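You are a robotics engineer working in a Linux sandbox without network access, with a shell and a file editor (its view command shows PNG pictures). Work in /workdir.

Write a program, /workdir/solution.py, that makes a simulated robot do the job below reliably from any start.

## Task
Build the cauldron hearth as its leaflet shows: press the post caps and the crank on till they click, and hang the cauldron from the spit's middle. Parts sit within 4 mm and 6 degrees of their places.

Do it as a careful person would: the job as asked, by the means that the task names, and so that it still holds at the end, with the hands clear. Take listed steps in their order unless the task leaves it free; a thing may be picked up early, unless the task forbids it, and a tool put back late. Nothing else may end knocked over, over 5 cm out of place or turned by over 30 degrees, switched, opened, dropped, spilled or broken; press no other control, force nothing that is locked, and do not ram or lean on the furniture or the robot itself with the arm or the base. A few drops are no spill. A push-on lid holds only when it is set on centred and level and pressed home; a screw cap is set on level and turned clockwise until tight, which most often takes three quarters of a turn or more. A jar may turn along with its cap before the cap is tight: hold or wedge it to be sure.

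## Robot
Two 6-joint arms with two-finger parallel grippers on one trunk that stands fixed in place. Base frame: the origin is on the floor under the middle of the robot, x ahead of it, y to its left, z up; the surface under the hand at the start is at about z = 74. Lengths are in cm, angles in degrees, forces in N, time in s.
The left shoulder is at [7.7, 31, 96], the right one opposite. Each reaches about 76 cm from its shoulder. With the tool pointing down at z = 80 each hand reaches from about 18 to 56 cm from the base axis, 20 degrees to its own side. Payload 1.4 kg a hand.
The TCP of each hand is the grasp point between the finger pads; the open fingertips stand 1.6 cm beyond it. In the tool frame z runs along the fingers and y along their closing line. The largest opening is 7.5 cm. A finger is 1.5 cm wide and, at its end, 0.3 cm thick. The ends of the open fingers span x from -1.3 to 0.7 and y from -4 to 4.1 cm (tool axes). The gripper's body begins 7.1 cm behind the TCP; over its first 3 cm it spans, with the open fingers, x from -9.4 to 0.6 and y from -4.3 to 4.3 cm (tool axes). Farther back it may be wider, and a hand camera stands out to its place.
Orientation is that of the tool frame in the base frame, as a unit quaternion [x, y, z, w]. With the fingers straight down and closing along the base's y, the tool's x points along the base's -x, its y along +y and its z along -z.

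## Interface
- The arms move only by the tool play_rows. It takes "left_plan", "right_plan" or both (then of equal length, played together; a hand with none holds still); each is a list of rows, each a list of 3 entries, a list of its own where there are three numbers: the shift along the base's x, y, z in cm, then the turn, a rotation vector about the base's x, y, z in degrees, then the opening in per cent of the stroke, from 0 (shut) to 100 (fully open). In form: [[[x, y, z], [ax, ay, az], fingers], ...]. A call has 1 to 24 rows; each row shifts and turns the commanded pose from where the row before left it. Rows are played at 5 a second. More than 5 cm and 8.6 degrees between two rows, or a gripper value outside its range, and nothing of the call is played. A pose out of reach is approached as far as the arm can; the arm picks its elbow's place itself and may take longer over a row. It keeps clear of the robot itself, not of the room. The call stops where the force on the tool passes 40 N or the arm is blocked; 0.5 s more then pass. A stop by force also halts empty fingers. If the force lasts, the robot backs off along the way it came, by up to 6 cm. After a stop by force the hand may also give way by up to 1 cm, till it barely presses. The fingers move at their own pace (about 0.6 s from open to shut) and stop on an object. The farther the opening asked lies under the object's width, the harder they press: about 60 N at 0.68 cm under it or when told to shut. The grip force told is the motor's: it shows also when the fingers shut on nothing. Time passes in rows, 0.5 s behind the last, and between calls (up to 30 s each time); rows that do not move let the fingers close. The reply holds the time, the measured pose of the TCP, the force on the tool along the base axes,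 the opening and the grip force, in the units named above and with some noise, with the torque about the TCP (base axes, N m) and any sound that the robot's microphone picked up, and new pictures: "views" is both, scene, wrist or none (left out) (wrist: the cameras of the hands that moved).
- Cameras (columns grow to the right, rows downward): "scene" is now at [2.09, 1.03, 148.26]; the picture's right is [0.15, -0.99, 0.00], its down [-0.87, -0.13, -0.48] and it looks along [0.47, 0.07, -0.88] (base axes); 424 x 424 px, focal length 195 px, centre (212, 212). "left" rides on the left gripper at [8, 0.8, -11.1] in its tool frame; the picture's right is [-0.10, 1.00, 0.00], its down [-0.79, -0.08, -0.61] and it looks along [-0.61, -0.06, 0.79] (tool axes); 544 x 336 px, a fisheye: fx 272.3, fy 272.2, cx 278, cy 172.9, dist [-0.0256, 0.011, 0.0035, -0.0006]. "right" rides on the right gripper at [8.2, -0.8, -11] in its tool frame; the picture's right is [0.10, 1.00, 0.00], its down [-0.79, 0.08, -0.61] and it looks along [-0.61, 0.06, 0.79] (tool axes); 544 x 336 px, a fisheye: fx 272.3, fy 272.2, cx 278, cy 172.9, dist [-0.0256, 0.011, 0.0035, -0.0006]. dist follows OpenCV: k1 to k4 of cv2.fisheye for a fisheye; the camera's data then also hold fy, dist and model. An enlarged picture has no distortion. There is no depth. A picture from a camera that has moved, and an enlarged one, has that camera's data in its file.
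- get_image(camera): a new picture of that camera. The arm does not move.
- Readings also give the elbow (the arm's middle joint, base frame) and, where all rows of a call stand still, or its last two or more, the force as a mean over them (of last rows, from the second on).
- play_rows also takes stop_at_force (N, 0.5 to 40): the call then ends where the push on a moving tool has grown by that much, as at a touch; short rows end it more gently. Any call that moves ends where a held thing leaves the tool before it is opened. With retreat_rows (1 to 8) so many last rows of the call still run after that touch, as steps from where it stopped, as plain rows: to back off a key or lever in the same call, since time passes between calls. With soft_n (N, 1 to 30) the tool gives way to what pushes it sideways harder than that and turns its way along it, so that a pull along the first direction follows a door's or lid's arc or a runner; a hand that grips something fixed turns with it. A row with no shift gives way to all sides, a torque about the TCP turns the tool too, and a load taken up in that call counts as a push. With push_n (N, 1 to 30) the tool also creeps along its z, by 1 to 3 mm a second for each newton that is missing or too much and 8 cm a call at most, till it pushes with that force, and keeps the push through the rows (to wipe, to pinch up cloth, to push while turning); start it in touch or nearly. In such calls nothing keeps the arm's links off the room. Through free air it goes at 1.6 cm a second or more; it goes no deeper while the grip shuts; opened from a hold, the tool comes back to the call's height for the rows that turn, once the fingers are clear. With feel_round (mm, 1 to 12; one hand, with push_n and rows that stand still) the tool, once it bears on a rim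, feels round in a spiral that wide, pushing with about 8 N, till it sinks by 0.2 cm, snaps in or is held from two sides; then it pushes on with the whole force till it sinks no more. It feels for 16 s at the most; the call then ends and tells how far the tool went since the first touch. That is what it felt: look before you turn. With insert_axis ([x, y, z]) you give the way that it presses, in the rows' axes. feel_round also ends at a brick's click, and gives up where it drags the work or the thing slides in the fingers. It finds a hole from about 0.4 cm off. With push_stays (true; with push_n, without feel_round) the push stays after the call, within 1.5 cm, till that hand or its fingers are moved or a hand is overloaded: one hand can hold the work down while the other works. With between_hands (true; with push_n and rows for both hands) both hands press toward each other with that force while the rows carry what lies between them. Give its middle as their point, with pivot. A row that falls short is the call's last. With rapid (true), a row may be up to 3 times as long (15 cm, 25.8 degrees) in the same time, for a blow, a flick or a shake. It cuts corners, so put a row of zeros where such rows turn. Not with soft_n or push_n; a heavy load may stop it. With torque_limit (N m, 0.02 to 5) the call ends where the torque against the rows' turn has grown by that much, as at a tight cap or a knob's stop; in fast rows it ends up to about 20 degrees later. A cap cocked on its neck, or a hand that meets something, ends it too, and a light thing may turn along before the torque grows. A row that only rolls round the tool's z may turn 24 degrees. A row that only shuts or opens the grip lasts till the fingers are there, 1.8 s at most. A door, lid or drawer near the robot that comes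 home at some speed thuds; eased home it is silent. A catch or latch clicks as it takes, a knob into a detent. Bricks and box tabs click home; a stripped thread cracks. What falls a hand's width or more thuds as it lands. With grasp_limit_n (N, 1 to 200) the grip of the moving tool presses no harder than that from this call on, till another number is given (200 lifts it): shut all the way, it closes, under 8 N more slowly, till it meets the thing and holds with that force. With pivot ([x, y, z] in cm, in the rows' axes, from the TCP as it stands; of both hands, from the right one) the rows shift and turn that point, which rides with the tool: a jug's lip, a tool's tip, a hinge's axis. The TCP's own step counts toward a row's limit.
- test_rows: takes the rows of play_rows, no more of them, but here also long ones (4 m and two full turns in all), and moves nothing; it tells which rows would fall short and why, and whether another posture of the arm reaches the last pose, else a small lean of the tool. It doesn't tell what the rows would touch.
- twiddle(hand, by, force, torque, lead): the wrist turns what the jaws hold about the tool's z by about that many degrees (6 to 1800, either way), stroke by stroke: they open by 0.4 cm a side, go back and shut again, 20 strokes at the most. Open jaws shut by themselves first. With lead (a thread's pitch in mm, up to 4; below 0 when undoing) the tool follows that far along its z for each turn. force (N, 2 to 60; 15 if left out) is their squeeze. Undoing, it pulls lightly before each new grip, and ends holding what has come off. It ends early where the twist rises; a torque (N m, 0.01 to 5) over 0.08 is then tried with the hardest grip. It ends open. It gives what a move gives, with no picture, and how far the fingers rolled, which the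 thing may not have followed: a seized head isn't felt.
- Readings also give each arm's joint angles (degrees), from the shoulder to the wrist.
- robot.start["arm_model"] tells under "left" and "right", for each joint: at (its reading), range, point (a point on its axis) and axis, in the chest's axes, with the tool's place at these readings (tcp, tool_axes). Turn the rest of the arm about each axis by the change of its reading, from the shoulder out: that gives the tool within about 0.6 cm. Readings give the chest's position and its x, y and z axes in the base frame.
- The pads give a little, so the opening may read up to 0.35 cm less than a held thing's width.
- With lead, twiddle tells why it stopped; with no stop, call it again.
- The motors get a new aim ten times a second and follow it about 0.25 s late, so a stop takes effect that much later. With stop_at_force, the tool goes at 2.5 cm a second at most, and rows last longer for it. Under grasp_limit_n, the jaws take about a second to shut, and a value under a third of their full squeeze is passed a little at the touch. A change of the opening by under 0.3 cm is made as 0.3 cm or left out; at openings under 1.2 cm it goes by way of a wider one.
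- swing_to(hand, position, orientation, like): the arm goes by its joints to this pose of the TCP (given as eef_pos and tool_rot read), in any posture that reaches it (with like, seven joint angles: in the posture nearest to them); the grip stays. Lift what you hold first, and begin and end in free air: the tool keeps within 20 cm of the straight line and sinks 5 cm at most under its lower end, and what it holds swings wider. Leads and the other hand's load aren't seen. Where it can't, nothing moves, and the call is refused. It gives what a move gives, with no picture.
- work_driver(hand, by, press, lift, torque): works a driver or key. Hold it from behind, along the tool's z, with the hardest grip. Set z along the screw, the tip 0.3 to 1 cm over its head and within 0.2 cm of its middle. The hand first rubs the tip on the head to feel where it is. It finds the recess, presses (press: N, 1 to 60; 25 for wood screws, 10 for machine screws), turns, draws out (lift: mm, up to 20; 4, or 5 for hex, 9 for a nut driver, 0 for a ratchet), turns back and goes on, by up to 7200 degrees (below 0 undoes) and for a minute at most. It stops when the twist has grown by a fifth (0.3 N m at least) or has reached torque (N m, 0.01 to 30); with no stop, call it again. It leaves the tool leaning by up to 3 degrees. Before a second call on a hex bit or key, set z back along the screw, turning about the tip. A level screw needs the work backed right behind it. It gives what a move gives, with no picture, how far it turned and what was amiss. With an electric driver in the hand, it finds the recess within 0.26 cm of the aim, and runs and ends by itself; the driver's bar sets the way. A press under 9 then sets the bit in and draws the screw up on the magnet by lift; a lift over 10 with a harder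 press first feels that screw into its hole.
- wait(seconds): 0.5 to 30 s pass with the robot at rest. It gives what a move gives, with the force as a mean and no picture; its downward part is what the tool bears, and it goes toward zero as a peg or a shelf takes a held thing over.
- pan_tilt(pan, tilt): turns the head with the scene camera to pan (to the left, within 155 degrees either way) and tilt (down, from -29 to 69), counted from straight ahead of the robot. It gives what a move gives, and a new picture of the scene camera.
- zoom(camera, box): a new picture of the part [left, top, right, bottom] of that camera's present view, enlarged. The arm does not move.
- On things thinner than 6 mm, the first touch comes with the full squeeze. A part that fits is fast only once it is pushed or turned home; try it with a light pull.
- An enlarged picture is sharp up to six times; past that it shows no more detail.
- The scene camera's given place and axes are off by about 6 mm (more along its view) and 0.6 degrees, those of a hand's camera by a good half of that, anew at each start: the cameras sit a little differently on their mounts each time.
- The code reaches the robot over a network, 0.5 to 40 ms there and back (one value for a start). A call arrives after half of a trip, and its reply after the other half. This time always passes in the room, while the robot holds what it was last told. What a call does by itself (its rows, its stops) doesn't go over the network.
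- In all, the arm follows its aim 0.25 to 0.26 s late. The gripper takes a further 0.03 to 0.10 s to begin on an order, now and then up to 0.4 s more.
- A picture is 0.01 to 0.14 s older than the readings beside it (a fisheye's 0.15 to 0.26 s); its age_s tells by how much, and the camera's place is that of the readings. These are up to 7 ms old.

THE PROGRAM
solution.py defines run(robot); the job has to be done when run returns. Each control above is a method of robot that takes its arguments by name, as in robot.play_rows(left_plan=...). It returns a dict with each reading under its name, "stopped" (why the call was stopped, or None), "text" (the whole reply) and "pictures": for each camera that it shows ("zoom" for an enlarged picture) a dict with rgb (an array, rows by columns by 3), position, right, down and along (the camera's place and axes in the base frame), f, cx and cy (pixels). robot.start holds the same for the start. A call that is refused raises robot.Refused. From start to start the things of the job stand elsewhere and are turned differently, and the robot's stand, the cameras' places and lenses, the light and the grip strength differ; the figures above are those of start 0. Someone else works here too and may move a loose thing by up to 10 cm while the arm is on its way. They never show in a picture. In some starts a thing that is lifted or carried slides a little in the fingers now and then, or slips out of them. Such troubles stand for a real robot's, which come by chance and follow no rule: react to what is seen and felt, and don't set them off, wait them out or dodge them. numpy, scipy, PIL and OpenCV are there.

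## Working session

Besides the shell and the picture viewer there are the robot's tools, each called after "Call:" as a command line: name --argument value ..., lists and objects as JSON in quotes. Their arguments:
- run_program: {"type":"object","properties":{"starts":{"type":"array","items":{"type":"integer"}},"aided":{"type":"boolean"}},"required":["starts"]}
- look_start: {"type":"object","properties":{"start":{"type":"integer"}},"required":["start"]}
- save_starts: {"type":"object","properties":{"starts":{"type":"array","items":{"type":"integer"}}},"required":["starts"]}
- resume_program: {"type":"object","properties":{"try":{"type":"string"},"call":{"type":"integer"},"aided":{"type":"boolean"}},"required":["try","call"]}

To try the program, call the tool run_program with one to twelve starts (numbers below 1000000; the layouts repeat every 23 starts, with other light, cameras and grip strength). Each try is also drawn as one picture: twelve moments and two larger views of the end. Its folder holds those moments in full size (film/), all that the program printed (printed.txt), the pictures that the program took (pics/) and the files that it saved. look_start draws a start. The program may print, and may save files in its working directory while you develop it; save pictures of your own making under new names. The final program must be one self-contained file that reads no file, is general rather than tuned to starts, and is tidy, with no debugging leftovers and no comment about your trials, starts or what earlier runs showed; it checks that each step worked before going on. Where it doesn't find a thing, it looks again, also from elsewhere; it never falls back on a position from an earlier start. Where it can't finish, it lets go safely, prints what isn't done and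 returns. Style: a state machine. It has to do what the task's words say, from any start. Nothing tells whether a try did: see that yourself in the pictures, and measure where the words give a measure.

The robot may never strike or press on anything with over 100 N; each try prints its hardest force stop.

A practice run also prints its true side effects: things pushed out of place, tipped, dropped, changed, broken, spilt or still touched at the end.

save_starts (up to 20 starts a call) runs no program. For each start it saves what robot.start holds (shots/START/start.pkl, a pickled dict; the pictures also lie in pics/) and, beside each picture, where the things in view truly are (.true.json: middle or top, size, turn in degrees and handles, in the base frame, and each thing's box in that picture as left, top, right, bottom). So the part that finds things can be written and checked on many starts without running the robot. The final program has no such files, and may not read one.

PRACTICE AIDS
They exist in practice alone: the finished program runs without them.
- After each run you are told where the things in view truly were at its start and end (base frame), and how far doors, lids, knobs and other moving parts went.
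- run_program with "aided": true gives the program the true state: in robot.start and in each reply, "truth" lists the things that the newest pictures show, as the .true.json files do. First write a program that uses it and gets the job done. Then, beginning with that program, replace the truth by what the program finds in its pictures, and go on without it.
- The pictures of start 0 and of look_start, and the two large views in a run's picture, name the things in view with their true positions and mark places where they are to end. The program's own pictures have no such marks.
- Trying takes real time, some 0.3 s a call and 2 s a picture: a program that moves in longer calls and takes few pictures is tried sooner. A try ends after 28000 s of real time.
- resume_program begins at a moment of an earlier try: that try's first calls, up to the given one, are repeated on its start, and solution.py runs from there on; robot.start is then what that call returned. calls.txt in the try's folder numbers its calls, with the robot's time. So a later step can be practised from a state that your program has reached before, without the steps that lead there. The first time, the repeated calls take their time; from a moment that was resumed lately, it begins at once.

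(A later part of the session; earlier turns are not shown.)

```bash
cd /workdir && wc -l src/*.py && cat dev.sh && df -h . | tail -1 && cat src/80_job.py
```

```text
    11 src/00_head.py
   263 src/10_geometry.py
   292 src/20_vision.py
    95 src/25_colour.py
   226 src/30_kit.py
   296 src/35_world.py
   162 src/40_kinematics.py
    53 src/45_hand.py
   139 src/50_space.py
   132 src/55_grips.py
   320 src/60_arm.py
   242 src/65_seats.py
    76 src/68_plan.py
   138 src/70_search.py
   489 src/80_job.py
  2934 total
#!/bin/bash
# dev.sh "python dict items"  [extra.py]
cd /workdir; (cat src/*.py lab/dev.py $2; echo "CFG=dict($1)") > solution.py; python3 -m py_compile solution.py
/dev/vda        252G   40G   42G  50% /
# ---------------------------------------------------------------- the job

SQUEEZE, LEAN, MOST_SETBACKS = 45, 14, 8


class Job:
    """The state machine: each state is a method that returns the next one."""

    def __init__(self, robot):
        self.world = World(make_kinds())
        self.arms = [Arm(robot, self.world, name) for name in ("left", "right")]
        self.arms[0].other, self.arms[1].other = self.arms[::-1]
        self.finder = Finder(robot, self.world, self.arms)
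        self.seats = make_seats(self.world)
        self.seat, self.arm = self.seats[0], self.arms[0]
        self.part = self.anchor = self.passing = self.clearing = None
        self.barred, self.tries = [], 0

    def run(self, state):
        while state:
            try:
                state = state()
            except Setback as setback:
                print("setback:", setback)
                self.seat.setbacks += 1
                state = self.recover if self.seat.setbacks < MOST_SETBACKS + 4 else self.give_up

    # -- taking stock

    def survey(self):
        if not self.finder.survey():
            raise Setback("the slab isn't to be found")
        return self.calibrate

    def calibrate(self):
        for arm in self.arms:
            arm.other.park()
            if not arm.calibrate():
                raise Setback(f"the {arm.name} hand doesn't see the slab")
        self.finder.surveyed = True
        return self.inspect

    def inspect(self):
        loose = [part for part in self.world.parts if not part.sure]
        for part in sorted(loose, key=lambda p: (not p.found, p.middle[1])):
            self.finder.find(part)
        return self.choose

    def choose(self):
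        empty = [seat for seat in self.seats if not seat.part]
        if not empty:
            return self.plumb
        self.seat = empty[0]
        spare = [p for p in self.world.parts if p.kind is self.seat.kind and not p.seat]
        self.part = min(spare, key=lambda p: (not p.found, np.linalg.norm(p.middle - self.seat.T[:3, 3])))
        if not self.part.sure and not self.finder.find(self.part):
            raise Setback(f"the {self.part.kind.name} isn't to be found")
        self.seat.clicked &= np.hypot(*self.seat.miss(self.part)[:2]) < 1.5
        placed = self.seat.clicked if self.seat.clicks else self.seat.holds(self.part)
        return self.check if placed else self.pick

    # -- taking a part

    def close_in(self, arm, part, grips, k, twin):
        """Go to a part, watching it, and shut the fingers on it."""
        grip, width = grips.poses[k, twin], grips.widths[k]
        arm.open(width + TAKE_SLACK)
        arm.travel(part.T @ grip @ shift(0, 0, -grips.stand_offs[k]))
        arm.sight([part], guesses=part.kind.spun(part.T))
        arm.grip = (width, grips.stand_offs[k])
        arm.glide(part.T @ grip @ shift(0, 0, -grips.stand_offs[k]), part.T @ grip @ shift(0, 0, -2))
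        arm.sight([part])
        arm.settle(part.T @ grip @ shift(0, 0, -1.5), within=0.15)
        arm.settle(part.T @ grip, within=0.2, stop_at_force=10)
        arm.open(0, grasp_limit_n=SQUEEZE)
        arm.play([], 3)
        if arm.is_empty() or arm.width > width + 0.3:
            part.sure = False
            raise Setback(f"the fingers missed the {part.kind.name}")

    def take(self, arm, grips, k, twin):
        """Grip the part; the fingers have drawn it into line with them."""
        part, grip = self.part, grips.poses[k, twin]
        self.close_in(arm, part, grips, k, twin)
        miss = twist(inverse(arm.hand.T) @ part.T @ grip, pose()) * (1, 0, 1, 0, 1, 0)
        part.parent, part.local = arm.hand, nudge(pose(), miss) @ inverse(grip)
        part.doubt = about(spread((0.15, 0.08, 0.15), 2), part.local[:3, 3])
        arm.other.held, arm.held, self.arm, self.tries = None, part, arm, 0
        self.world.clicked = False

    def let_go(self, arm):
        """Open a hand that has closed in on something, and draw it back."""
        if arm.grip:
            width, stand_off = arm.grip
            arm.relax()
            if arm.held:
                arm.held.attach(self.world.slab)
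                arm.held.doubt = spread(0.15, min(2.5, 8 / arm.held.shape.radius))
            arm.held = None
            arm.open(max(width + LEAVE_SLACK, arm.width + 0.4))
            arm.grip = None
            arm.glide(arm.hand.T @ shift(0, 0, -stand_off), step=0.7)

    def lift(self, arm):
        """Raise the part that was just taken, or draw it out of its seat; one that is caught is left where it is."""
        start = arm.hand.T
        with suppress(Setback):
            arm.lead(self.seat.way_out(self.part) or [shift(0, 0, 3) @ self.part.T], step=0.6, stop_at_force=20)
        if gap(arm.hand.T, start)[0] < 1:
            self.let_go(arm)
            self.part.sure = False
            raise Setback(f"the {self.part.kind.name} doesn't come free")

    def pick(self):
        part, seat = self.part, self.seat
        plan = plan_pick(self.arms, part, seat, self.barred, False)
        if plan is None and all(np.isinf(pick_costs(arm, part).min()) for arm in self.arms):
            self.clearing = plan_clearing(self.arms, part)
            if self.clearing:
                return self.clear_away
        plan = plan or plan_pick(self.arms, part, seat, self.barred, True)
        if plan is None:
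            part.sure = False
            raise Setback(f"no grip suits the {part.kind.name}")
        arm, k, twin = plan
        arm.other.park()
        self.barred.append(part.T @ part.kind.grips.poses[k, twin])
        entered = seat.has_entered(part)
        self.take(arm, part.kind.grips, k, twin)
        if (entered or seat.has_entered(part)) and not isinstance(seat, HookSeat):
            return self.steady if isinstance(seat, CrankSeat) else self.push
        self.lift(arm)
        return self.carry

    def clear_away(self):
        """Take up a part that keeps the hands from the one whose turn it is."""
        self.part, arm, k, twin = self.clearing
        self.seat.setbacks += 1
        arm.other.park()
        self.take(arm, self.part.kind.grips, k, twin)
        self.tries = 2
        self.lift(arm)
        return self.set_down

    def present_grip(self):
        return Grips(self.part.kind, inverse(self.part.local)[None], np.array(self.arm.grip[:1]), np.zeros(1))

    def carry(self):
        arm, seat = self.arm, self.seat
        arm.sight([self.part], guesses=self.part.kind.spun(self.part.T))
        if not arm.holds_well():
            self.tries += 2
            raise Setback(f"the {self.part.kind.name} is slipping from the fingers")
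        grips = self.present_grip()
        (cost,), (turned,), (twin,) = seat.costs(grips, Space(arm, alone=True, lenient=True))
        if cost > PASSING_COST + 8:
            takes = self.part.kind.grips
            costs = seat.costs(takes, Space(arm.other, [self.part], alone=True))[0] + takes.drawbacks
            self.passing = Handover(arm, grips, np.zeros(1), arm.other, takes, costs)
            if self.passing.cost + PASSING_COST < cost:
                return self.hand_over
            if np.isinf(cost):
                self.tries += 2
                raise Setback(f"the {self.part.kind.name} can't be put on as it is held")
        seat.turn = turned
        arm.other.park()
        arm.travel(seat.course()[-1] @ grips.poses[0, twin])
        return {HookSeat: self.hang, CrankSeat: self.steady}.get(type(seat), self.insert)

    def hand_over(self):
        giver, passing = self.arm, self.passing
        giver.other.park()
        giver.travel(passing.offer)
        giver.sight([self.part])
        self.part.doubt = spread(0.3, 1.5)
        self.take(giver.other, passing.takes, *passing.take)
        self.let_go(giver)
        giver.park()
        return self.carry

    def steady(self):
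        """The free hand takes the spit by its knob, pointing along it as nearly as it can."""
        arm, (spit,), way = self.arm.other, self.seat.bases, self.seat.way
        grips = spit.kind.grips_at([((0, 0, 9.75), EY, 1.6, 0)])
        cost = grips.costs(Space(arm, [spit]), [spit.T], TAKE_SLACK) + grips.drawbacks[:, None]
        cost += 6 * (spit.T @ grips.poses)[..., :3, 2] @ way
        if np.isinf(cost.min()):
            raise Setback("the spit's knob is out of reach")
        self.close_in(arm, spit, grips, *np.unravel_index(cost.argmin(), cost.shape))
        self.anchor = arm.hand.T
        return self.push if self.seat.has_entered(self.part) else self.insert

    # -- putting it on

    def aim(self, short, low=None, back=0.0):
        """The hand's pose that has the part so far short of its seat, perhaps leaning toward low and set back."""
        T = self.part.kind.nearest(self.seat.short(short), self.part.T)
        if low is not None:
            tip = carry(T, self.seat.tip)
            T = pose(turn(np.cross(low, self.seat.way), LEAN), tip - back * low) @ shift(-tip) @ T
        return T @ inverse(self.part.local)

    @property
    def tip(self):
        """The point of the part that meets the seat first, in the tool frame."""
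        return carry(inverse(self.arm.hand.T) @ self.part.kind.nearest(self.part.T, self.seat.T), self.seat.tip)

    def left_to_go(self):
        return float(self.seat.miss(self.part)[0])

    def engaged(self):
        short, beside, _ = self.seat.miss(self.part)
        return short < self.seat.entry - self.seat.give and beside < 0.42

    def sight_seat(self):
        point, bases = self.seat.watch()[0], self.seat.bases
        near = [p for p in self.world.parts if p.seat and p not in bases and np.linalg.norm(p.middle - point) < 4]
        before = self.part.local
        self.arm.sight([self.part] + bases + near, point)
        if self.part.kind.apart(before, self.part.local) > 1.5:
            raise Setback(f"the {self.part.kind.name} has slid in the fingers")

    def lows(self):
        """The sides toward which the part can lean at the opening, the best first."""
        lows = self.seat.lows @ self.seat.T[:3, :3].T
        if not len(lows):
            return []
        hands = np.array([self.aim(self.seat.depth - 0.2, low) for low in lows])
        cost = Space(self.arm, alone=True).cost(hands, self.arm.width, 0.3)
        cost -= 2 * np.abs(unit(lows) @ self.arm.hand.T[:3, 1])
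        return [lows[i] for i in np.argsort(cost) if np.isfinite(cost[i])]

    def insert(self):
        """Find the opening; later attempts allow for the camera's having misjudged its distance."""
        arm, seat = self.arm, self.seat
        self.sight_seat()
        lows = self.lows()[:3] or [None]
        for attempt, depth_error in enumerate((0, 0, 0.15, -0.15, 0.3, -0.3)):
            low = lows[attempt % len(lows)]
            arm.glide(self.aim(seat.depth + 1.3, low, 1))
            sight_line = unit(seat.watch()[0] - carry(arm.hand.T, arm.calibration.mount[:3, 3]))
            aside = shift(depth_error * np.cross(seat.way, np.cross(sight_line, seat.way)))
            for short in (0.7, 0.4):
                self.sight_seat()
                arm.settle(aside @ self.aim(seat.depth + short, low, 1), self.tip, 0.06 if low is None else 0.1, seat.way)
            if low is None:
                self.slip_in(aside, 40 * attempt)
            else:
                self.lean_in(aside, low)
            if self.engaged():
                return self.push
            arm.relax()
            arm.glide(shift(-seat.way) @ arm.hand.T)
            self.sight_seat()
        raise Setback(f"the {self.part.kind.name} doesn't go in")

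    def slip_in(self, aside, phase):
        """Go straight in; if the part is held up, rub it to and fro."""
        arm, way = self.arm, self.seat.way
        inside = aside @ self.aim(max(self.seat.depth - 0.7, 0) - self.seat.give)
        arm.bear(self.tip, (inside, 0.5 * way, 5 + int(5 * self.seat.give)))
        sides = circle(2.0, 0, 5, phase=phase)[[0, 2, 4, 1, 3]] @ turn_onto(EZ, way).T
        for side in [0 * way, *sides]:
            if not self.engaged():
                arm.bear(self.tip, (inside, way + side, 2), (inside, way, 2))

    def lean_in(self, aside, low):
        """Dip the low edge into the opening, slide it up to the wall and stand the part upright."""
        arm, depth, way = self.arm, self.seat.depth, self.seat.way
        side, across = unit(low), unit(np.cross(way, low))
        dipped, leaning, upright, inside = aside @ [self.aim(depth, low, 1), self.aim(depth, low),
                                                    self.aim(depth - 0.3), self.aim(depth - 0.7)]
        arm.bear(self.tip, (dipped, 0, 2), (dipped, 2.5 * way, 2))
        arm.bear(self.tip, *[(leaning, 2.5 * way + push * side + rub * across, 2)
                             for push, rub in ((1.5, 0), (2.5, 1), (3, -1), (3, 1), (3, -1), (3, 0))])
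        arm.bear(self.tip, (upright, 3.5 * way + 1.5 * side, 8), (inside, 2.5 * way, 3))

    def push(self):
        """Take the part down to its seat."""
        arm, seat = self.arm, self.seat
        while self.left_to_go() > 0.6 - seat.give:
            before = self.left_to_go()
            arm.bear(self.tip, (self.aim(before - 0.5), 0.5 * seat.push * seat.way, 3))
            if before - self.left_to_go() < 0.15:
                break
        if not seat.give:
            arm.bear(self.tip, (self.aim(max(self.left_to_go() - 0.6, 0)), 0, 3))
            self.sight_seat()
            if seat.miss(self.part)[1] > 0.42:
                raise Setback(f"the {self.part.kind.name} has gone past its opening")
        if isinstance(seat, LogSeat):
            arm.settle(self.aim(0.1), self.tip, 0.08, seat.way)
            return self.release
        home = self.aim(max(self.left_to_go() - 0.6, -seat.give))
        arm.bear(self.tip, (home, 0, 2), (home, seat.push * seat.way, 2))
        if isinstance(seat, CrankSeat) and self.left_to_go() > 0.38:
            raise Setback("the crank pushes the spit away")
        if seat.give:
            arm.bear(self.tip, (self.aim(min(self.left_to_go() + 0.5, max(self.left_to_go(), 0))), 0, 3))
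        return self.press if seat.clicks else self.release

    def press(self):
        """Push harder and harder till the part clicks, then ease off."""
        arm, seat = self.arm, self.seat
        force, most = 2, min(arm.chain.strength(arm.q, seat.T[:3, 3], seat.way), HARDEST_PUSH)
        while force < most and not self.world.clicked:
            force = min(force + 2, most)
            self.bear_on(force, force + 1)
        seat.presses += 1
        seat.clicked |= self.world.clicked
        for force in np.arange(force - 2, -3, -3):
            self.bear_on(max(force, 0), max(force - 1, 0))
        if not seat.clicked:
            self.sight_seat()
            if not seat.has_entered(self.part):
                raise Setback(f"the {self.part.kind.name} hasn't gone on")
        return self.release

    def bear_on(self, force, against):
        """Push the part along its way; a hand on the spit's knob pushes against it."""
        arm, other, way = self.arm, self.arm.other, self.seat.way
        arm.bear(self.tip, (self.aim(self.left_to_go()), force * way, 2))
        if other.grip:
            yielded = way * (twist(other.hand.T, self.anchor)[:3] @ way)
            other.bear((0, 0, 0.6), (shift(yielded) @ self.anchor, -against * way - EZ, 2))

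    def swing(self):
        """Turn the crank, which is on, till it hangs down."""
        arm, part, grips = self.arm, self.part, self.part.kind.grips
        space = Space(arm, [part])
        for share in (1, 0.5, 0.25):
            arc = self.seat.arc(part, share)
            cost = np.maximum(grips.costs(space, arc, TAKE_SLACK), grips.costs(space, arc[-1:], LEAVE_SLACK))[:, 0]
            if np.isfinite(cost.min()):
                self.take(arm, grips, (cost + np.abs(grips.drawbacks - 1)).argmin(), 0)
                self.sight_seat()
                arm.lead(self.seat.arc(part, share)[1:], step=0.6)
                return self.release
        raise Setback("the crank can't be turned")

    def hang(self):
        """Let the cauldron down beside the spit, and bring its hook round it."""
        for k in range(len(self.seat.COURSE) - 2, -1, -1):
            self.arm.lead([self.seat.course()[k]], step=0.6, stop_at_force=12)
            self.sight_seat()
        self.arm.settle(self.seat.course()[0] @ inverse(self.part.local), self.tip, 0.1, self.seat.way)
        return self.release

    def release(self):
        self.let_go(self.arm)
        if self.arm.other.grip:
            self.let_go(self.arm.other)
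            self.arm.other.park()
        return self.check

    def check(self):
        seat, part = self.seat, self.part
        near = np.linalg.norm(self.arm.hand.T[:3, 3] - part.middle) < 15
        if not self.finder.confirm(seat, part, 0.7 if seat.clicked else 0.3, self.arm if near else None):
            raise Setback(f"the {part.kind.name} doesn't sit right")
        if seat.clicks and not seat.clicked and seat.presses < 3:
            raise Setback(f"the {part.kind.name} hasn't clicked")
        if isinstance(seat, CrankSeat):
            seat.turn, seat.clicked = 0, True
            if seat.miss(part)[2] > 3.5 and seat.adjustments < 6:
                seat.adjustments += 1
                return self.swing
        seat.rest(part)
        seat.part, part.seat, self.barred = part, seat, []
        return self.choose

    # -- setbacks and the end

    def recover(self):
        """After a setback, get the hands free of the work and see what is left to go on with."""
        arm, part, seat = self.arm, self.part, self.seat
        self.tries += 1
        while arm.effort.any() or arm.other.effort.any():
            max(self.arms, key=lambda a: np.linalg.norm(a.effort)).relax(4)
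        if arm.held:
            arm.play([], 3)
            if arm.is_empty():
                part.attach(self.world.slab)
                part.found = part.sure = False
                arm.held = None
        if arm.held and (seat.clicked or seat.clicks and self.world.clicked):
            seat.clicked = True
            return self.release
        self.let_go(arm.other)
        if not arm.held:
            self.let_go(arm)
            if not self.finder.surveyed:
                return self.survey if seat.setbacks < 3 else self.finish
            self.gauge_posts()
            return self.choose if seat.setbacks < MOST_SETBACKS else self.finish
        arm.relax()
        if seat.way_out(part):
            arm.lead(seat.way_out(part), step=0.45, stop_at_force=15)
        return self.carry if self.tries < 2 and seat.setbacks < MOST_SETBACKS else self.set_down

    def set_down(self):
        """Lay the held part on a free spot, to take it anew or to leave it there."""
        arm, part = self.arm, self.part
        arm.sees([part])
        T = plan_set_down(arm, next(seat for seat in self.seats if seat.kind is part.kind and not seat.part))
        if T is None:
            raise Setback(f"there is no room to set the {part.kind.name} down")
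        lying = T @ part.local
        arm.other.park()
        arm.travel(shift(0, 0, 3) @ T)
        if arm.sees([part]) and part.kind.apart(lying, T @ part.local) < 1.5:
            T = lying @ inverse(part.local)
        T = shift(0, 0, -arm.aloft(T[None])[0]) @ T
        arm.glide(shift(0, 0, 0.5) @ T)
        arm.bear(carry(part.local, part.shape.centre), (T, -1.5 * EZ, 4))
        self.let_go(arm)
        part.found, part.sure = True, False
        return self.choose if self.seat.setbacks < MOST_SETBACKS else self.finish

    def gauge_posts(self):
        """See how the posts stand, and with them all that they bear."""
        for seat in self.seats:
            if seat.part and isinstance(seat, PostSeat):
                with suppress(Setback):
                    self.finder.gauge(seat)
            if seat.part:
                seat.rest(seat.part)

    def plumb(self):
        self.gauge_posts()
        for self.seat in self.seats:
            if isinstance(self.seat.base, PostSeat) and self.seat.base.slant and self.seat.adjustments < 3:
                return self.straighten
        return self.review

    def straighten(self):
        """Draw a post upright by its cap."""
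        seat, cap, grips = self.seat, self.seat.part, self.seat.kind.grips
        self.part, seat.clicked = cap, True
        seat.adjustments += 1
        costs = np.array([grips.costs(Space(arm, [cap], alone=True), [cap.T], TAKE_SLACK) for arm in self.arms])
        costs += (grips.drawbacks + 20 * (np.abs(grips.poses[:, 0, 0, 1]) < 0.9))[:, None]
        if np.isfinite(costs.min()):
            i, k, twin = np.unravel_index(costs.argmin(), costs.shape)
            self.arms[i].other.park()
            self.take(self.arms[i], grips, k, twin)
            post, seat.base.slant = seat.base.part, 0.0
            post.T = post.kind.nearest(seat.base.T, post.T)
            self.arm.settle(self.aim(0), within=0.1, stop_at_force=10)
            self.let_go(self.arm)
        return self.plumb

    def review(self):
        """Look once more at every part that bears no other; one that has left its place has to be put on again."""
        bases = [base for seat in self.seats for base in seat.bases]
        for self.seat in self.seats:
            seat, part = self.seat, self.seat.part
            if part not in bases:
                seat.part = part.seat = None
                if not self.finder.confirm(seat, part, 0.7 if seat.clicked else 0.4):
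                    raise Setback(f"the {part.kind.name} has left its place")
                if seat.miss(part)[2] > 5 and isinstance(seat, CrankSeat):
                    raise Setback("the crank has turned")
                seat.rest(part)
                seat.part, part.seat = part, seat
        return self.finish

    def give_up(self):
        """Lower what a hand still holds till it touches something, and let go."""
        for arm in self.arms:
            with suppress(Setback):
                if arm.held:
                    T = arm.hand.T
                    arm.glide(shift(0, 0, -arm.aloft(T[None])[0]) @ T, step=0.4, stop_at_force=10)
            with suppress(Setback):
                self.let_go(arm)
        return self.finish

    def finish(self):
        for arm in self.arms:
            with suppress(Setback):
                arm.park()
        undone = [seat.kind.name for seat in self.seats if not seat.part]
        print("not done: " + ", ".join(undone) if undone else "the hearth is built")


def run(robot):
    job = Job(robot)
    job.run(job.survey)
```

```bash
cd /workdir && cat src/68_plan.py src/55_grips.py src/30_kit.py
```

```text
def pick_costs(arm, part, lenient=False, but=()):
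    """What speaks against each grip and twin for lifting a part from where it lies."""
    grips, lift = part.kind.grips, [shift(0, 0, h) @ part.T for h in (0, 1.5, 3)]
    space = Space(arm, [part, *but], alone=True, lenient=lenient)
    return grips.costs(space, lift, TAKE_SLACK) + grips.drawbacks[:, None]


def plan_pick(arms, part, seat, barred, lenient):
    """The arm, the grip and its twin with which a part is best taken to its seat; None if there are none.

    On its way the part may be passed to the other hand, or set down and taken anew.
    barred are the hand poses that have been tried in vain."""
    grips, picks, places, plans = part.kind.grips, {}, {}, []
    for arm in arms:
        picks[arm] = pick_costs(arm, part, lenient)
        for T in barred:
            picks[arm] += 4 * (np.abs(part.T @ grips.poses - T).max((2, 3)) < 0.6)
        places[arm] = seat.costs(grips, Space(arm, [part], alone=True, lenient=lenient))[0]
    anew = min(cost.min() for cost in places.values()) + SET_DOWN_COST * (1 + len(barred)) + grips.lay_costs
    for arm in arms:
        total = picks[arm].min(1) + np.minimum(places[arm], anew)
        plans.append((total.min(), arm, total.argmin()))
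    for arm in arms:
        if picks[arm].min() + places[arm.other].min() + PASSING_COST < min(plan[0] for plan in plans):
            passing = Handover(arm, grips, picks[arm].min(1), arm.other, grips, places[arm.other] + grips.drawbacks)
            plans.append((passing.cost + PASSING_COST, arm, passing.give))
    cost, arm, k = min(plans, key=lambda plan: plan[0])
    return (arm, k, picks[arm][k].argmin()) if np.isfinite(cost) else None


def plan_clearing(arms, part):
    """A loose part that keeps the hands from another one, and the arm, grip and twin to take it away with; or None."""
    tree, plans = cKDTree(carry(part.T, part.shape.dots)), [(np.inf, None)]
    for other in arms[0].world.parts:
        distance = tree.query(carry(other.T, other.shape.dots))[0].min()
        if other.found and other is not part and not other.seat and distance < 8:
            afterward = min(SET_DOWN_COST + distance, *(pick_costs(arm, part, but=[other]).min() for arm in arms))
            for arm in arms:
                cost = pick_costs(arm, other) + other.kind.grips.lay_costs[:, None]
                plans.append((afterward + cost.min(), (other, arm, *np.unravel_index(cost.argmin(), cost.shape))))
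    return min(plans, key=lambda plan: plan[0])[1]


def plan_set_down(arm, seat):
    """The pose in which a hand best lays its part on the board, to be taken to a seat later; None if there is none.

    A part that is held badly is moved and turned as little as may be."""
    part, world, rng = arm.held, arm.world, arm.world.rng
    kind, held, now, space = part.kind, part.local, part.T[:3, :3], Space(arm, alone=True)
    levelled = turn_onto(now @ kind.ups[(kind.ups @ now[2]).argmax()], EZ) @ now
    R = [turn(EZ, rng.uniform(0, 360)) @ turn_onto(up, EZ) for up in rng.choice(kind.ups, 10000)]
    R = np.array(R + [turn(EZ, rng.normal(0, 30)) @ U for U in (levelled, levelled, now) * 1000])
    spots = carry(world.slab.T, rng.uniform((-15, -30, 0), (9, 30, 0), (len(R), 3)))
    poses = pose(R, world.drop(kind, R, spots - R @ kind.shape.centre)[0])
    dots = carry(poses, kind.shape.dots[::len(kind.shape.dots) // 40])
    x, y, _ = np.moveaxis(carry(inverse(world.slab.T), dots), -1, 0)
    inside = np.min([np.minimum(v - low, high - v) for v, (low, high) in zip((x, y), BOARD_EDGES)], (0, 2))
    room = clearance(space.tree, dots, np.zeros(dots.shape[1]), 6.0)
    free = (inside > 1) & (room > 1.2) & (world.level(dots).max(1) < SLAB_TOP + BOARD_Z + 0.1)
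    poses, hands = poses[free], poses[free] @ inverse(held)
    fall = np.maximum(-arm.aloft(hands), 0)
    hands[:, 2, 3] += fall
    cost = space.cost(hands, arm.width + LEAVE_SLACK, -0.1) - 0.5 * room[free] + 20 * fall * (1 + fall)
    cost += 2 * (carry(poses, kind.shape.centre)[:, 2] - SLAB_TOP)
    cost += 40 * ((poses[:, 2, :3] @ kind.ups.T).max(1) < 0.999) + 10 * kind.stands * (poses[:, 2, 2] < 0.9)
    cost += (0.2 if arm.holds_well() else 3) * np.array([np.dot(gap(T, arm.hand.T), (0.1, 0.02)) for T in hands])
    cost += space.cost(hands @ shift(0, 0, -arm.grip[1]), arm.width + LEAVE_SLACK, 0.7)
    choice = sample(cost, 24)
    places = {a: seat.costs(kind.grips, Space(a, [part], alone=True, lenient=True))[0] for a in (arm, arm.other)}
    for i in choice:
        part.T = poses[i]
        cost[i] += min(PASSING_COST + 20, *((pick_costs(a, part).min(1) + place).min() for a, place in places.items()))
    part.local = held
    return hands[choice[cost[choice].argmin()]] if len(choice) else None


# ---------------------------------------------------------------- choosing grips

# How much wider than a part the fingers stand to take it and to let it go.
TAKE_SLACK, LEAVE_SLACK = 1.4, 0.7
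PASSING_COST, SET_DOWN_COST = 10.0, 22.0


class Grips:
    """Ways to hold a part: for each the tool's pose in the part's frame, once for every twin of the part."""

    def __init__(self, kind, poses, widths, drawbacks):
        self.kind, self.widths, self.drawbacks = kind, widths, drawbacks
        self.poses = pose(kind.twins) @ poses[:, None]
        self.tree = cKDTree(kind.shape.dots)
        self.stand_offs = np.full(len(poses), 3.0)
        near = np.arange(len(poses))
        while len(near):
            T = poses[near] @ pose(p=np.outer(self.stand_offs[near], -EZ))
            near = near[np.minimum(self.room(T, widths[near] + TAKE_SLACK), self.room(T, widths[near] / 2)) < 1.2]
            self.stand_offs[near] += 1.5

    def room(self, T, opening):
        return clearance(self.tree, hand_centres(T, opening), BALLS[:, 3], 1.3)

    def workable(self):
        """Those in which the hand meets the part with its pads only, and can be drawn off it."""
        keep = np.flatnonzero(self.stand_offs < 11)
        for back in (0, 0.7, 1.5, 3, 5):
            keep = keep[self.room(self.poses[keep, 0] @ shift(0, 0, -back), self.widths[keep] + 0.5) > 0.15]
        return Grips(self.kind, self.poses[keep, 0], self.widths[keep], self.drawbacks[keep])

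    @cached_property
    def lay_costs(self):
        """What speaks against each grip for laying the part down: the hand has to come from above and clear the ground."""
        ups, poses = self.kind.ups.T, self.poses[:, 0]
        height = (hand_centres(poses, self.widths + LEAVE_SLACK) @ ups - BALLS[:, 3:4]).min(1) - (self.kind.shape.points @ ups).min(0)
        steep = -poses[:, :3, 2] @ ups
        return np.where((height > 0.06) & (steep > 0.7), 5 * (1 - steep), np.inf).min(1)

    def costs(self, space, course, slack, watch=None):
        """What speaks against each grip on a part that rests at the first pose of a course and is carried along it.

        watch is a point that the camera should see well, the way that the part goes there, and the part's pose."""
        count = self.poses.shape[1]
        poses = self.poses.reshape(-1, 4, 4)
        widths, stand_offs = np.repeat(self.widths, count), np.repeat(self.stand_offs, count)
        stages = [(course[0], 0, slack, 0.05), (course[0], 1, slack, 0.7), (course[0], 0.5, slack, 0.2),
                  (course[0], 0.2, slack, 0.1)] + [(T, 0, 0, 0.05) for T in course]
        cost, live = np.zeros(len(poses)), np.arange(len(poses))
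        for T, back, extra, need in stages:
            hands = T @ poses[live] @ pose(p=np.outer(back * stand_offs[live], -EZ))
            cost[live] = np.maximum(cost[live], space.cost(hands, widths[live] + extra, need))
            live = live[np.isfinite(cost[live])]
        if watch is not None and len(live):
            point, way, T = watch
            cameras = T @ poses[live] @ space.arm.calibration.mount
            x, y, z = carry(inverse(cameras), point).T
            slant = np.degrees(np.arccos(unit(point - cameras[:, :3, 3]) @ way))
            cost[live] += np.minimum(((slant - 52) / 20) ** 2, 4) + np.linalg.norm([x, y, z], axis=0) / 8
            cost[live] += 6 * ((np.abs(y) > 0.52 * z) | (np.abs(x) > z))
            cost[live] += 3 * space.screened(cameras[:, :3, 3], point, 3.0)
        return cost.reshape(-1, count)

    def hand(self, k, twin=0):
        """Points on the hand that has this grip, in the part's frame."""
        return ball_dots(hand_centres(self.poses[k, twin][None], self.widths[k] + LEAVE_SLACK)[0], BALLS[:, 3])


def sample(costs, n):
    """Up to n of the choices with a finite cost: all of the cheapest, ever fewer of the dearer ones."""
    order = np.argsort(costs)[:np.isfinite(costs).sum()]
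    return order[np.unique(np.geomspace(1, len(order), n).astype(int)) - 1] if len(order) else order


class Handover:
    """The best way to pass a part from one hand to the other in the air; its cost is infinite if there is none.

    Each side comes as an arm, its grips, and what each of them costs before or after the passing."""

    def __init__(self, giver, gives, give_costs, taker, takes, take_costs):
        self.cost, self.giver, self.taker, self.takes = np.inf, giver, taker, takes
        self.give = self.offer = self.take = None
        rng, pairs = giver.world.rng, []
        best_gives, best_takes = sample(give_costs, 60), sample(take_costs, 60)
        if not len(best_gives) or not len(best_takes):
            return
        twins = np.arange(0, takes.poses.shape[1], 1 + takes.kind.round)
        b, twin = (m.ravel() for m in np.meshgrid(best_takes, twins))
        for a in best_gives:
            tree, room = cKDTree(gives.hand(a)), np.full(len(b), 1.2)
            away = gives.poses[a, 0, :3, 2]
            for back, gone, slack in ((0, 0, TAKE_SLACK), (0, 0, 0), (1.5, 0, TAKE_SLACK), (4, 0, TAKE_SLACK),
                                      (0, 1.5, 0), (0, 4, 0)):
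                live = room > 0.3
                T = shift(gone * away) @ takes.poses[b[live], twin[live]] @ shift(0, 0, -back)
                centres = hand_centres(T, takes.widths[b[live]] + slack)
                room[live] = np.minimum(room[live], clearance(tree, centres, BALLS[:, 3], 1.2))
            cost = give_costs[a] + take_costs[b] + 10 * np.exp(-np.abs(room) / 0.4)
            pairs += [(cost[i], a, b[i], twin[i]) for i in np.flatnonzero(room > 0.3)]
        spaces = [Space(arm, alone=True) for arm in (giver, taker)]
        offers = pose(np.array([aim(giver.side * rng.uniform(-130, 30), rng.uniform(-10, 100), rng.uniform(-70, 70))
                                for _ in range(2500)]), rng.uniform((28, -12, 88), (44, 12, 106), (2500, 3)))
        offer_costs = spaces[0].cost(offers, STROKE, 3.0) + spaces[0].cost(offers @ shift(0, 0, -6), STROKE, 2.0)
        offers, offer_costs = offers[np.isfinite(offer_costs)], offer_costs[np.isfinite(offer_costs)]
        for cost, a, k, twin in sorted(pairs)[:400]:
            if cost + 1 > self.cost:
                break
            parts = offers @ inverse(gives.poses[a, 0])
            grasps = parts @ takes.poses[k, twin]
            ease = offer_costs + 4 * np.exp(-leeway(taker.chain.inverse(grasps)) / 7)
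            ease += 2 * (1 - parts[:, 2, 2]) * takes.kind.stands
            for i in np.argsort(ease)[:4]:
                if ease[i] < 8 and cost + ease[i] < self.cost:
                    ease[i] += self.crowding(spaces[1], offers[i], grasps[i], parts[i], takes.stand_offs[k])
                    if cost + ease[i] < self.cost:
                        self.cost, self.give, self.offer, self.take = cost + ease[i], a, offers[i], (k, twin)

    def crowding(self, space, offer, grasp, part, stand_off):
        """What speaks against the taker's pose, given the table and the giver's arm."""
        shape = self.takes.kind.shape
        hands = np.array([grasp, grasp @ shift(0, 0, -stand_off - 1)])
        cost = space.cost(hands, STROKE, 2.5, carry(inverse(grasp) @ part, shape.dots[::20])).max()
        if np.isinf(cost):
            return cost
        (ours, sizes), (theirs, _) = (arm_balls(arm.chain, arm.calibration.posture(T[None]))
                                      for arm, T in ((self.taker, grasp), (self.giver, offer)))
        for links, other_links, T in ((ours, theirs, offer), (theirs, ours, grasp)):
            tree = cKDTree(ball_dots(np.r_[other_links[0], hand_centres(T[None], STROKE)[0]], np.r_[sizes, BALLS[:, 3]]))
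            cost += np.inf if clearance(tree, links, sizes, 3.0)[0] < 2.5 else 0
        return cost


# ---------------------------------------------------------------- the kit

# Heights below the slab's top, and the lower edge of the forks above it.
BOARD_Z, TABLE_Z, HOLE_DEPTH, RECESS_DEPTH = -2.2, -3.1, 1.6, 0.6
POST_LENGTH, FORK_DEPTH, CAP_DEPTH = 16.2, 2.0, 0.92
SPIT_HEIGHT, HOOK_HEIGHT = 13.0, 9.2
RECESS, TOADSTOOL_HOLE, PUMPKIN_HOLE = (2.8, 0.0), (-4.8, -3.0), (-4.4, -9.0)
SOCKETS, WOODPILE = ((2.8, 7.5), (2.8, -7.5)), (-4.4, 6.55)
BOARD_EDGES, TABLE_FRONT = ((-18, 12), (-33, 33)), -23.3
ALONG_Y = turn(EX, -90)
# How far along the pads a part may be held, and the drawback of each.
PADS = ((0.4, 0.0), (0.9, 0.4), (1.25, 2.0))


def slab_shape():
    marks = mark(circle(1.88, 0, 12, RECESS))
    for hole in (TOADSTOOL_HOLE, PUMPKIN_HOLE):
        marks += mark(circle(0.54, 0, 12, hole))
    for socket in SOCKETS:
        marks += mark(rectangle(2.06, 1.26, 0, socket))
    holes = [(RECESS, 2.1), (TOADSTOOL_HOLE, 0.8), (PUMPKIN_HOLE, 0.8)] + [(s, 1.4) for s in SOCKETS]
    joints = [((x, y, 0), (x, y + 1, 0)) for x in (4.44, 2.22, 0, -2.22, -6.58) for y in np.arange(-11.5, 11)]
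    rows = (7.5, 6.6, 4.4, 2.2, 0, -2.2, -4.4, -6.6, -7.5)
    for i, (far, near) in enumerate(zip(rows, rows[1:])):
        joints += [((far - 0.2, y, 0), (near + 0.2, y, 0)) for y in np.arange(-9 - 1.5 * (i % 2), 11, 3)]
    for joint in joints:
        if all(np.hypot(p[0] - x, p[1] - y) > r for p in joint for (x, y), r in holes):
            marks += mark(joint, kind=JOINT, closed=False)
    pins = [rod((x, y, 0), (x, y, 2.4), 0.2, "black", 8) for x in (-2.78, -6.02) for y in (8.25, 4.85)]
    return Shape([box((-7.5, 7.5), (-12, 12), (BOARD_Z, 0), "slab")] + pins, marks)


def holder_shapes():
    """The stands and cradles on the board, and the brackets round the slab."""
    blocks = [(7.8, 30, 3.2, 2.4, 1.5), (7.8, 24.2, 2.4, 3.2, 1.5), (7, -18.4, 4.7, 1.9, 1.0),
              (7, -23.9, 6.2, 1.9, 1.0), (-13.3, -17.5, 2.1, 2.1, 1.2), (-12.8, -24, 2.1, 2.1, 1.2),
              (0.4, -30, 1.0, 2.0, 1.7), (-6.6, -30, 1.0, 2.0, 1.7)]
    blocks += [(7 * i, 11.5 * j, 2.4, 2.4, 1.0) for i in (1, -1) for j in (1, -1)]
    return [Shape([prism(rectangle(a, b, 0, (x, y)), (BOARD_Z, BOARD_Z + h), "holder")]) for x, y, a, b, h in blocks]


def bevelled(x, y, z, bevel, colour, centre=(0, 0)):
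    """A block whose upper edges are chamfered."""
    layers = [(x, y, z[0]), (x, y, z[1] - bevel), (x - 2 * bevel, y - 2 * bevel, z[1])]
    return Solid(np.vstack([rectangle(*layer, centre) for layer in layers]), colour)


def flame_shape():
    return Shape([lathe([(1.7, 0), (1.785, 0.085), (1.785, 1.83), (1.635, 1.98)], "white", n=32),
                  lathe([(0.28, 1.98), (0.47, 2.53), (0.28, 3.3), (0, 3.8)], "orange", n=12)])


def ring_shape():
    profile = [(0.63, 0), (1, 0.44), (1, 1.08), (0.6, 1.36)]
    stone = np.vstack([circle(r, z, 12) for r, z in profile]) * (0.5, 0.62, 1) + (2.42, 0, 0)
    base = band([(r, z) for r in (1.92, 2.58) for z in (0, 0.67)], "grey")
    return Shape([Solid(stone @ R.T, "grey") for R in spins(30)] + base)


def log_shape():
    return Shape([lathe([(0.6, -2.7), (0.7, -2.6), (0.7, 2.6), (0.6, 2.7)], "bark")])


def toadstool_shape():
    return Shape([lathe([(0.5, 0), (0.5, 3.55)], "white"),
                  lathe([(1.36, 3.55), (1.36, 3.94), (1.07, 4.55), (0.51, 4.91), (0, 4.96)], "red")])


def pumpkin_shape():
    profile = [(0, 1.75), (1.23, 1.75), (1.41, 1.93), (1.695, 2.43), (1.685, 3.28), (1.335, 3.86), (0.92, 3.95), (0, 3.95)]
    swell = np.array([[0.9], [0.97], [1], [0.97], [0.9]])
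    lobe = np.vstack([circle(r, 0, 32)[:5] * swell + z * EZ for r, z in profile])
    return Shape([lathe([(0.5, 0), (0.5, 1.75)], "holder"), lathe([(0.21, 3.95), (0.21, 4.69)], "black", n=8)]
                 + [Solid(lobe @ R.T, "orange") for R in spins(45)])


def post_shape():
    fork = (POST_LENGTH - FORK_DEPTH, POST_LENGTH)
    prongs = [bevelled(0.55, 1.2, fork, 0.13, "wood", (x, 0)) for x in (0.725, -0.725)]
    return Shape([box((-1, 1), (-0.6, 0.6), (0, fork[0]), "wood")] + prongs)


def cap_shape():
    return Shape([bevelled(2.8, 2.0, (0, 1.34), 0.19, "brass"), ball(0.44, 0.44, (0, 0, 1.8), "brass")],
                 mark(rectangle(2.04, 1.24, 0), -EZ))


def spit_shape():
    """z runs from the middle toward the knob."""
    collars = [(6.42, 0.62, 0.36, 0.25), (-6.42, 0.62, 0.36, 0.25), (0.7, 0.68, 0.31, 0.11),
               (-0.7, 0.68, 0.31, 0.11), (-8.55, 0.62, 0.27, 0.13)]
    solids = [lathe([(0.28, -11.6), (0.4, -11.45), (0.4, 8.8)], "steel", n=16),
              lathe([(0.4, 8.8), (0.8, 9.12), (0.8, 10.31), (0.5, 10.62)], "steel")]
    return Shape(solids + [lathe([(0.4, z - foot), (r, z - top), (r, z + top), (0.4, z + foot)], "steel", n=16)
                           for z, r, foot, top in collars])


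def gear_shape(tip, teeth, colour):
    """The hub and the toothed rim; the spokes are left out."""
    faces, root, window = (-0.395, 0.395), tip - 0.25, tip - 0.74
    tooth = [(root - 0.03, -0.18), (root - 0.03, 0.18), (tip, -0.075), (tip, 0.075)]
    solids = band([(r, z) for r in (window, root) for z in faces], colour, teeth)
    solids += [lathe([(0.75, z) for z in faces], colour, n=20)]
    solids += [prism(tooth, faces, colour, pose(turn(EZ, 360 * (i + 0.5) / teeth))) for i in range(teeth)]
    return Shape(solids, [m for z in faces for m in mark(circle(0.44, z, 16), np.sign(z) * EZ)])


def crank_shape():
    """z leaves the socket's mouth, x runs along the arm."""
    handle = [(0.58, -4.0), (0.79, -3.8), (0.79, -1.73), (0.62, -1.58)]
    return Shape([lathe([(0.8, -1.58), (0.8, 0)], "black"), box((0, 2.92), (-0.47, 0.47), (-1.58, -1.1), "black"),
                  lathe(handle, "red", shift(2.82, 0, 0))], mark(circle(0.42, 0, 16)))


def cauldron_shape():
    """The bail spans y, the hook opens toward x."""
    belly = [(1.77, 0), (2.3, 0.5), (2.73, 1.27), (2.82, 2.1), (2.65, 3.01), (2.19, 3.93)]
    rim = [(2.05, 3.93), (2.19, 3.93), (2.49, 4.26), (2.49, 4.49), (2.05, 4.49)]
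    half = [(2.6, 4.19), (2.26, 5.49), (1.31, 6.45), (0, 6.8)]
    hook = [(0, 6.8), (-0.71, 7.88), (-0.73, 9.06), (-0.55, 9.57), (-0.11, 9.82), (0.38, 9.72), (0.65, 9.35), (0.88, 8.71)]
    lines = [[(0, side * y, z) for y, z in half] for side in (1, -1)] + [[(x, 0, z) for x, z in hook]]
    wires = [rod(a, b, 0.2, "black", 8) for line in lines for a, b in zip(line, line[1:])]
    return Shape([lathe(belly, "black"), lathe([(2.05, 3.93), (2.05, 4.16)], "brew")] + band(rim, "black") + wires,
                 mark(circle(2.02, 4.17)))


def spins(step, axis=EZ):
    return [turn(axis, a) for a in np.arange(0, 360, step)]


class Kind:
    """One sort of part.

    keys are the colours to look for; twins are the turns that leave it looking the same; rests are the
    directions that point up when it lies still; pinches are (point, closing line, width, drawback);
    phases are the turns about z that only its finer features tell apart, and flip is a half turn of that sort."""

    def __init__(self, name, shape, keys, twins, rests, pinches, phases=(), flip=None):
        self.name, self.shape, self.keys, self.phases, self.flip = name, shape, keys.split(), phases, flip
        self.twins = np.array(twins)
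        self.round = len(twins) > 2
        self.rests = unit(rests)
        self.ups = np.concatenate([self.rests @ R.T for R in self.twins])
        self.stands = self.rests[0, 2] > 0.9 and self.twins[:, 2, 2].min() > 0
        self.skin = Skin(shape)
        self.height = np.ptp(shape.points @ self.rests.T, axis=0).max()
        self.pinches = pinches

    @cached_property
    def grips(self):
        return self.grips_at(self.pinches)

    def grips_at(self, pinches):
        rolls = pose(np.array(spins(10, EY)))
        grips = [(pose(turn_onto(EY, line), point) @ roll @ shift(0, 0, -pad), width, drawback + shallow)
                 for point, line, width, drawback in pinches for pad, shallow in PADS for roll in rolls]
        return Grips(self, *map(np.array, zip(*grips))).workable()

    def spun(self, T):
        """Pose T, and for a round part the turns of it that its finer features may call for."""
        return [T] + [T @ pose(turn(EZ, a)) for a in self.phases if self.round]

    def way_up(self, R):
        """Which of the rests each of these turns is nearest to."""
        return (R[:, 2] @ self.ups.T).argmax(1) % len(self.rests)

    def nearest(self, T, like):
        """The twin of pose T that is turned most like another pose."""
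        R = T[:3, :3] @ self.twins
        R = R[(R * like[:3, :3]).sum((1, 2)).argmax()]
        return pose(turn_onto(like[:3, 2], R[:, 2]) @ like[:3, :3] if self.round else R, T[:3, 3])

    def apart(self, A, B):
        """How far (cm) two poses differ, once twins are allowed for."""
        marks = self.shape.centre + self.shape.radius / 2 * np.vstack([np.eye(3), -np.eye(3)])
        return float(np.linalg.norm(carry(self.nearest(B, A), marks) - carry(A, marks), axis=1).max())


def make_kinds():
    whirl, half_turns, alone = spins(15), spins(180), [np.eye(3)]
    both_ways = whirl + [turn(EX, 180) @ R for R in whirl]
    sides = [EX, -EX, EY, -EY]

    def across(z, width, drawback=0.0, lines=(EY,), x=0.0):
        return [((x, 0, z), line, width, drawback) for line in lines]

    def end_for_end(z):
        return pose(turn(EX, 180), 2 * z * EZ)

    def gear(name, tip, teeth, colour):
        width = 2 * tip - 0.16
        return Kind(name, gear_shape(tip, teeth, colour), colour, both_ways, [EZ, EY],
                    across(0, width) + across(0.4, width, 0.5), np.arange(1, 4) * 90 / teeth)

    all_round = [R @ EY for R in spins(30)]
    kinds = [
        Kind("flame", flame_shape(), "white", whirl, [EZ, EX, (1, 0, -0.97)],
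             across(1.2, 3.55) + across(1.5, 3.55, 0.5) + across(2.95, 0.9, 4)),
        Kind("ring", ring_shape(), "grey", whirl, [EZ, -EZ],
             across(0.7, 5.75) + across(0.95, 5.75, 0.5) + across(0.75, 1.0, 4, [EX], 2.43), (8, 15, 22)),
        Kind("log", log_shape(), "bark", both_ways, [EX], across(0, 5.4, 0, [EZ]) + across(0, 1.4)),
        Kind("toadstool", toadstool_shape(), "red", whirl, [EZ, (1, 0, 0.24)],
             across(3.72, 2.72) + across(2.6, 1.0, 1.5)),
        Kind("pumpkin", pumpkin_shape(), "orange", whirl, [EZ, (1, 0, 0.5), EX, (1, 0, -0.6), (1, 0, -1.35)],
             across(2.95, 3.35) + across(0.7, 1.0, 2), (11, 22, 34)),
        Kind("post", post_shape(), "wood", half_turns, sides,
             [p for z in np.arange(4, 14.1, 2) for p in across(z, 1.2, z / 3 - 1) + across(z, 2.0, z / 3 - 1, [EX])],
             flip=end_for_end(POST_LENGTH / 2)),
        Kind("spit", spit_shape(), "steel", whirl, [(1, 0, -0.01)],
             [p for z in (-3.6, -2.2, 2.2, 3.6) for p in across(z, 0.8, abs(z - 1.5) / 4)], flip=end_for_end(-0.5)),
        Kind("cap", cap_shape(), "brass", half_turns,
             [EZ] + sides + [(0, 1, -0.68), (0, -1, -0.68), (1, 0, -1.05), (-1, 0, -1.05)],
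             across(0.7, 2.8, 0, [EX]) + across(0.7, 2.0) + across(1.0, 2.0, 0.5) + across(1.0, 2.8, 0.5, [EX])
             + across(1.85, 0.86, 6, all_round[:6]), flip=end_for_end(0.65)),
        gear("big gear", 2.595, 28, "brass"),
        gear("little gear", 1.795, 20, "copper"),
        Kind("crank", crank_shape(), "red", alone, [EY, -EY, (0.7, 0, 1), (0.4, 0, -1)],
             across(-0.55, 1.6, 0, all_round) + across(-2.8, 1.6, 1, all_round, 2.82)),
        Kind("cauldron", cauldron_shape(), "brew black", alone,
             [EZ, (1, 0, -0.3), (-1, 0, -0.3), (0, 1, -0.36), (0, -1, -0.36)],
             across(2.1, 5.62, 0, all_round) + across(4.35, 4.96, 1, all_round)
             + [p for x, z in ((-0.66, 9.32), (-0.55, 9.57), (-0.33, 9.7)) for p in across(z, 0.38, 0, (EY, -EY), x)],
             range(20, 360, 20), pose(turn(EZ, 180)))]
    return {kind.name: kind for kind in kinds}
```

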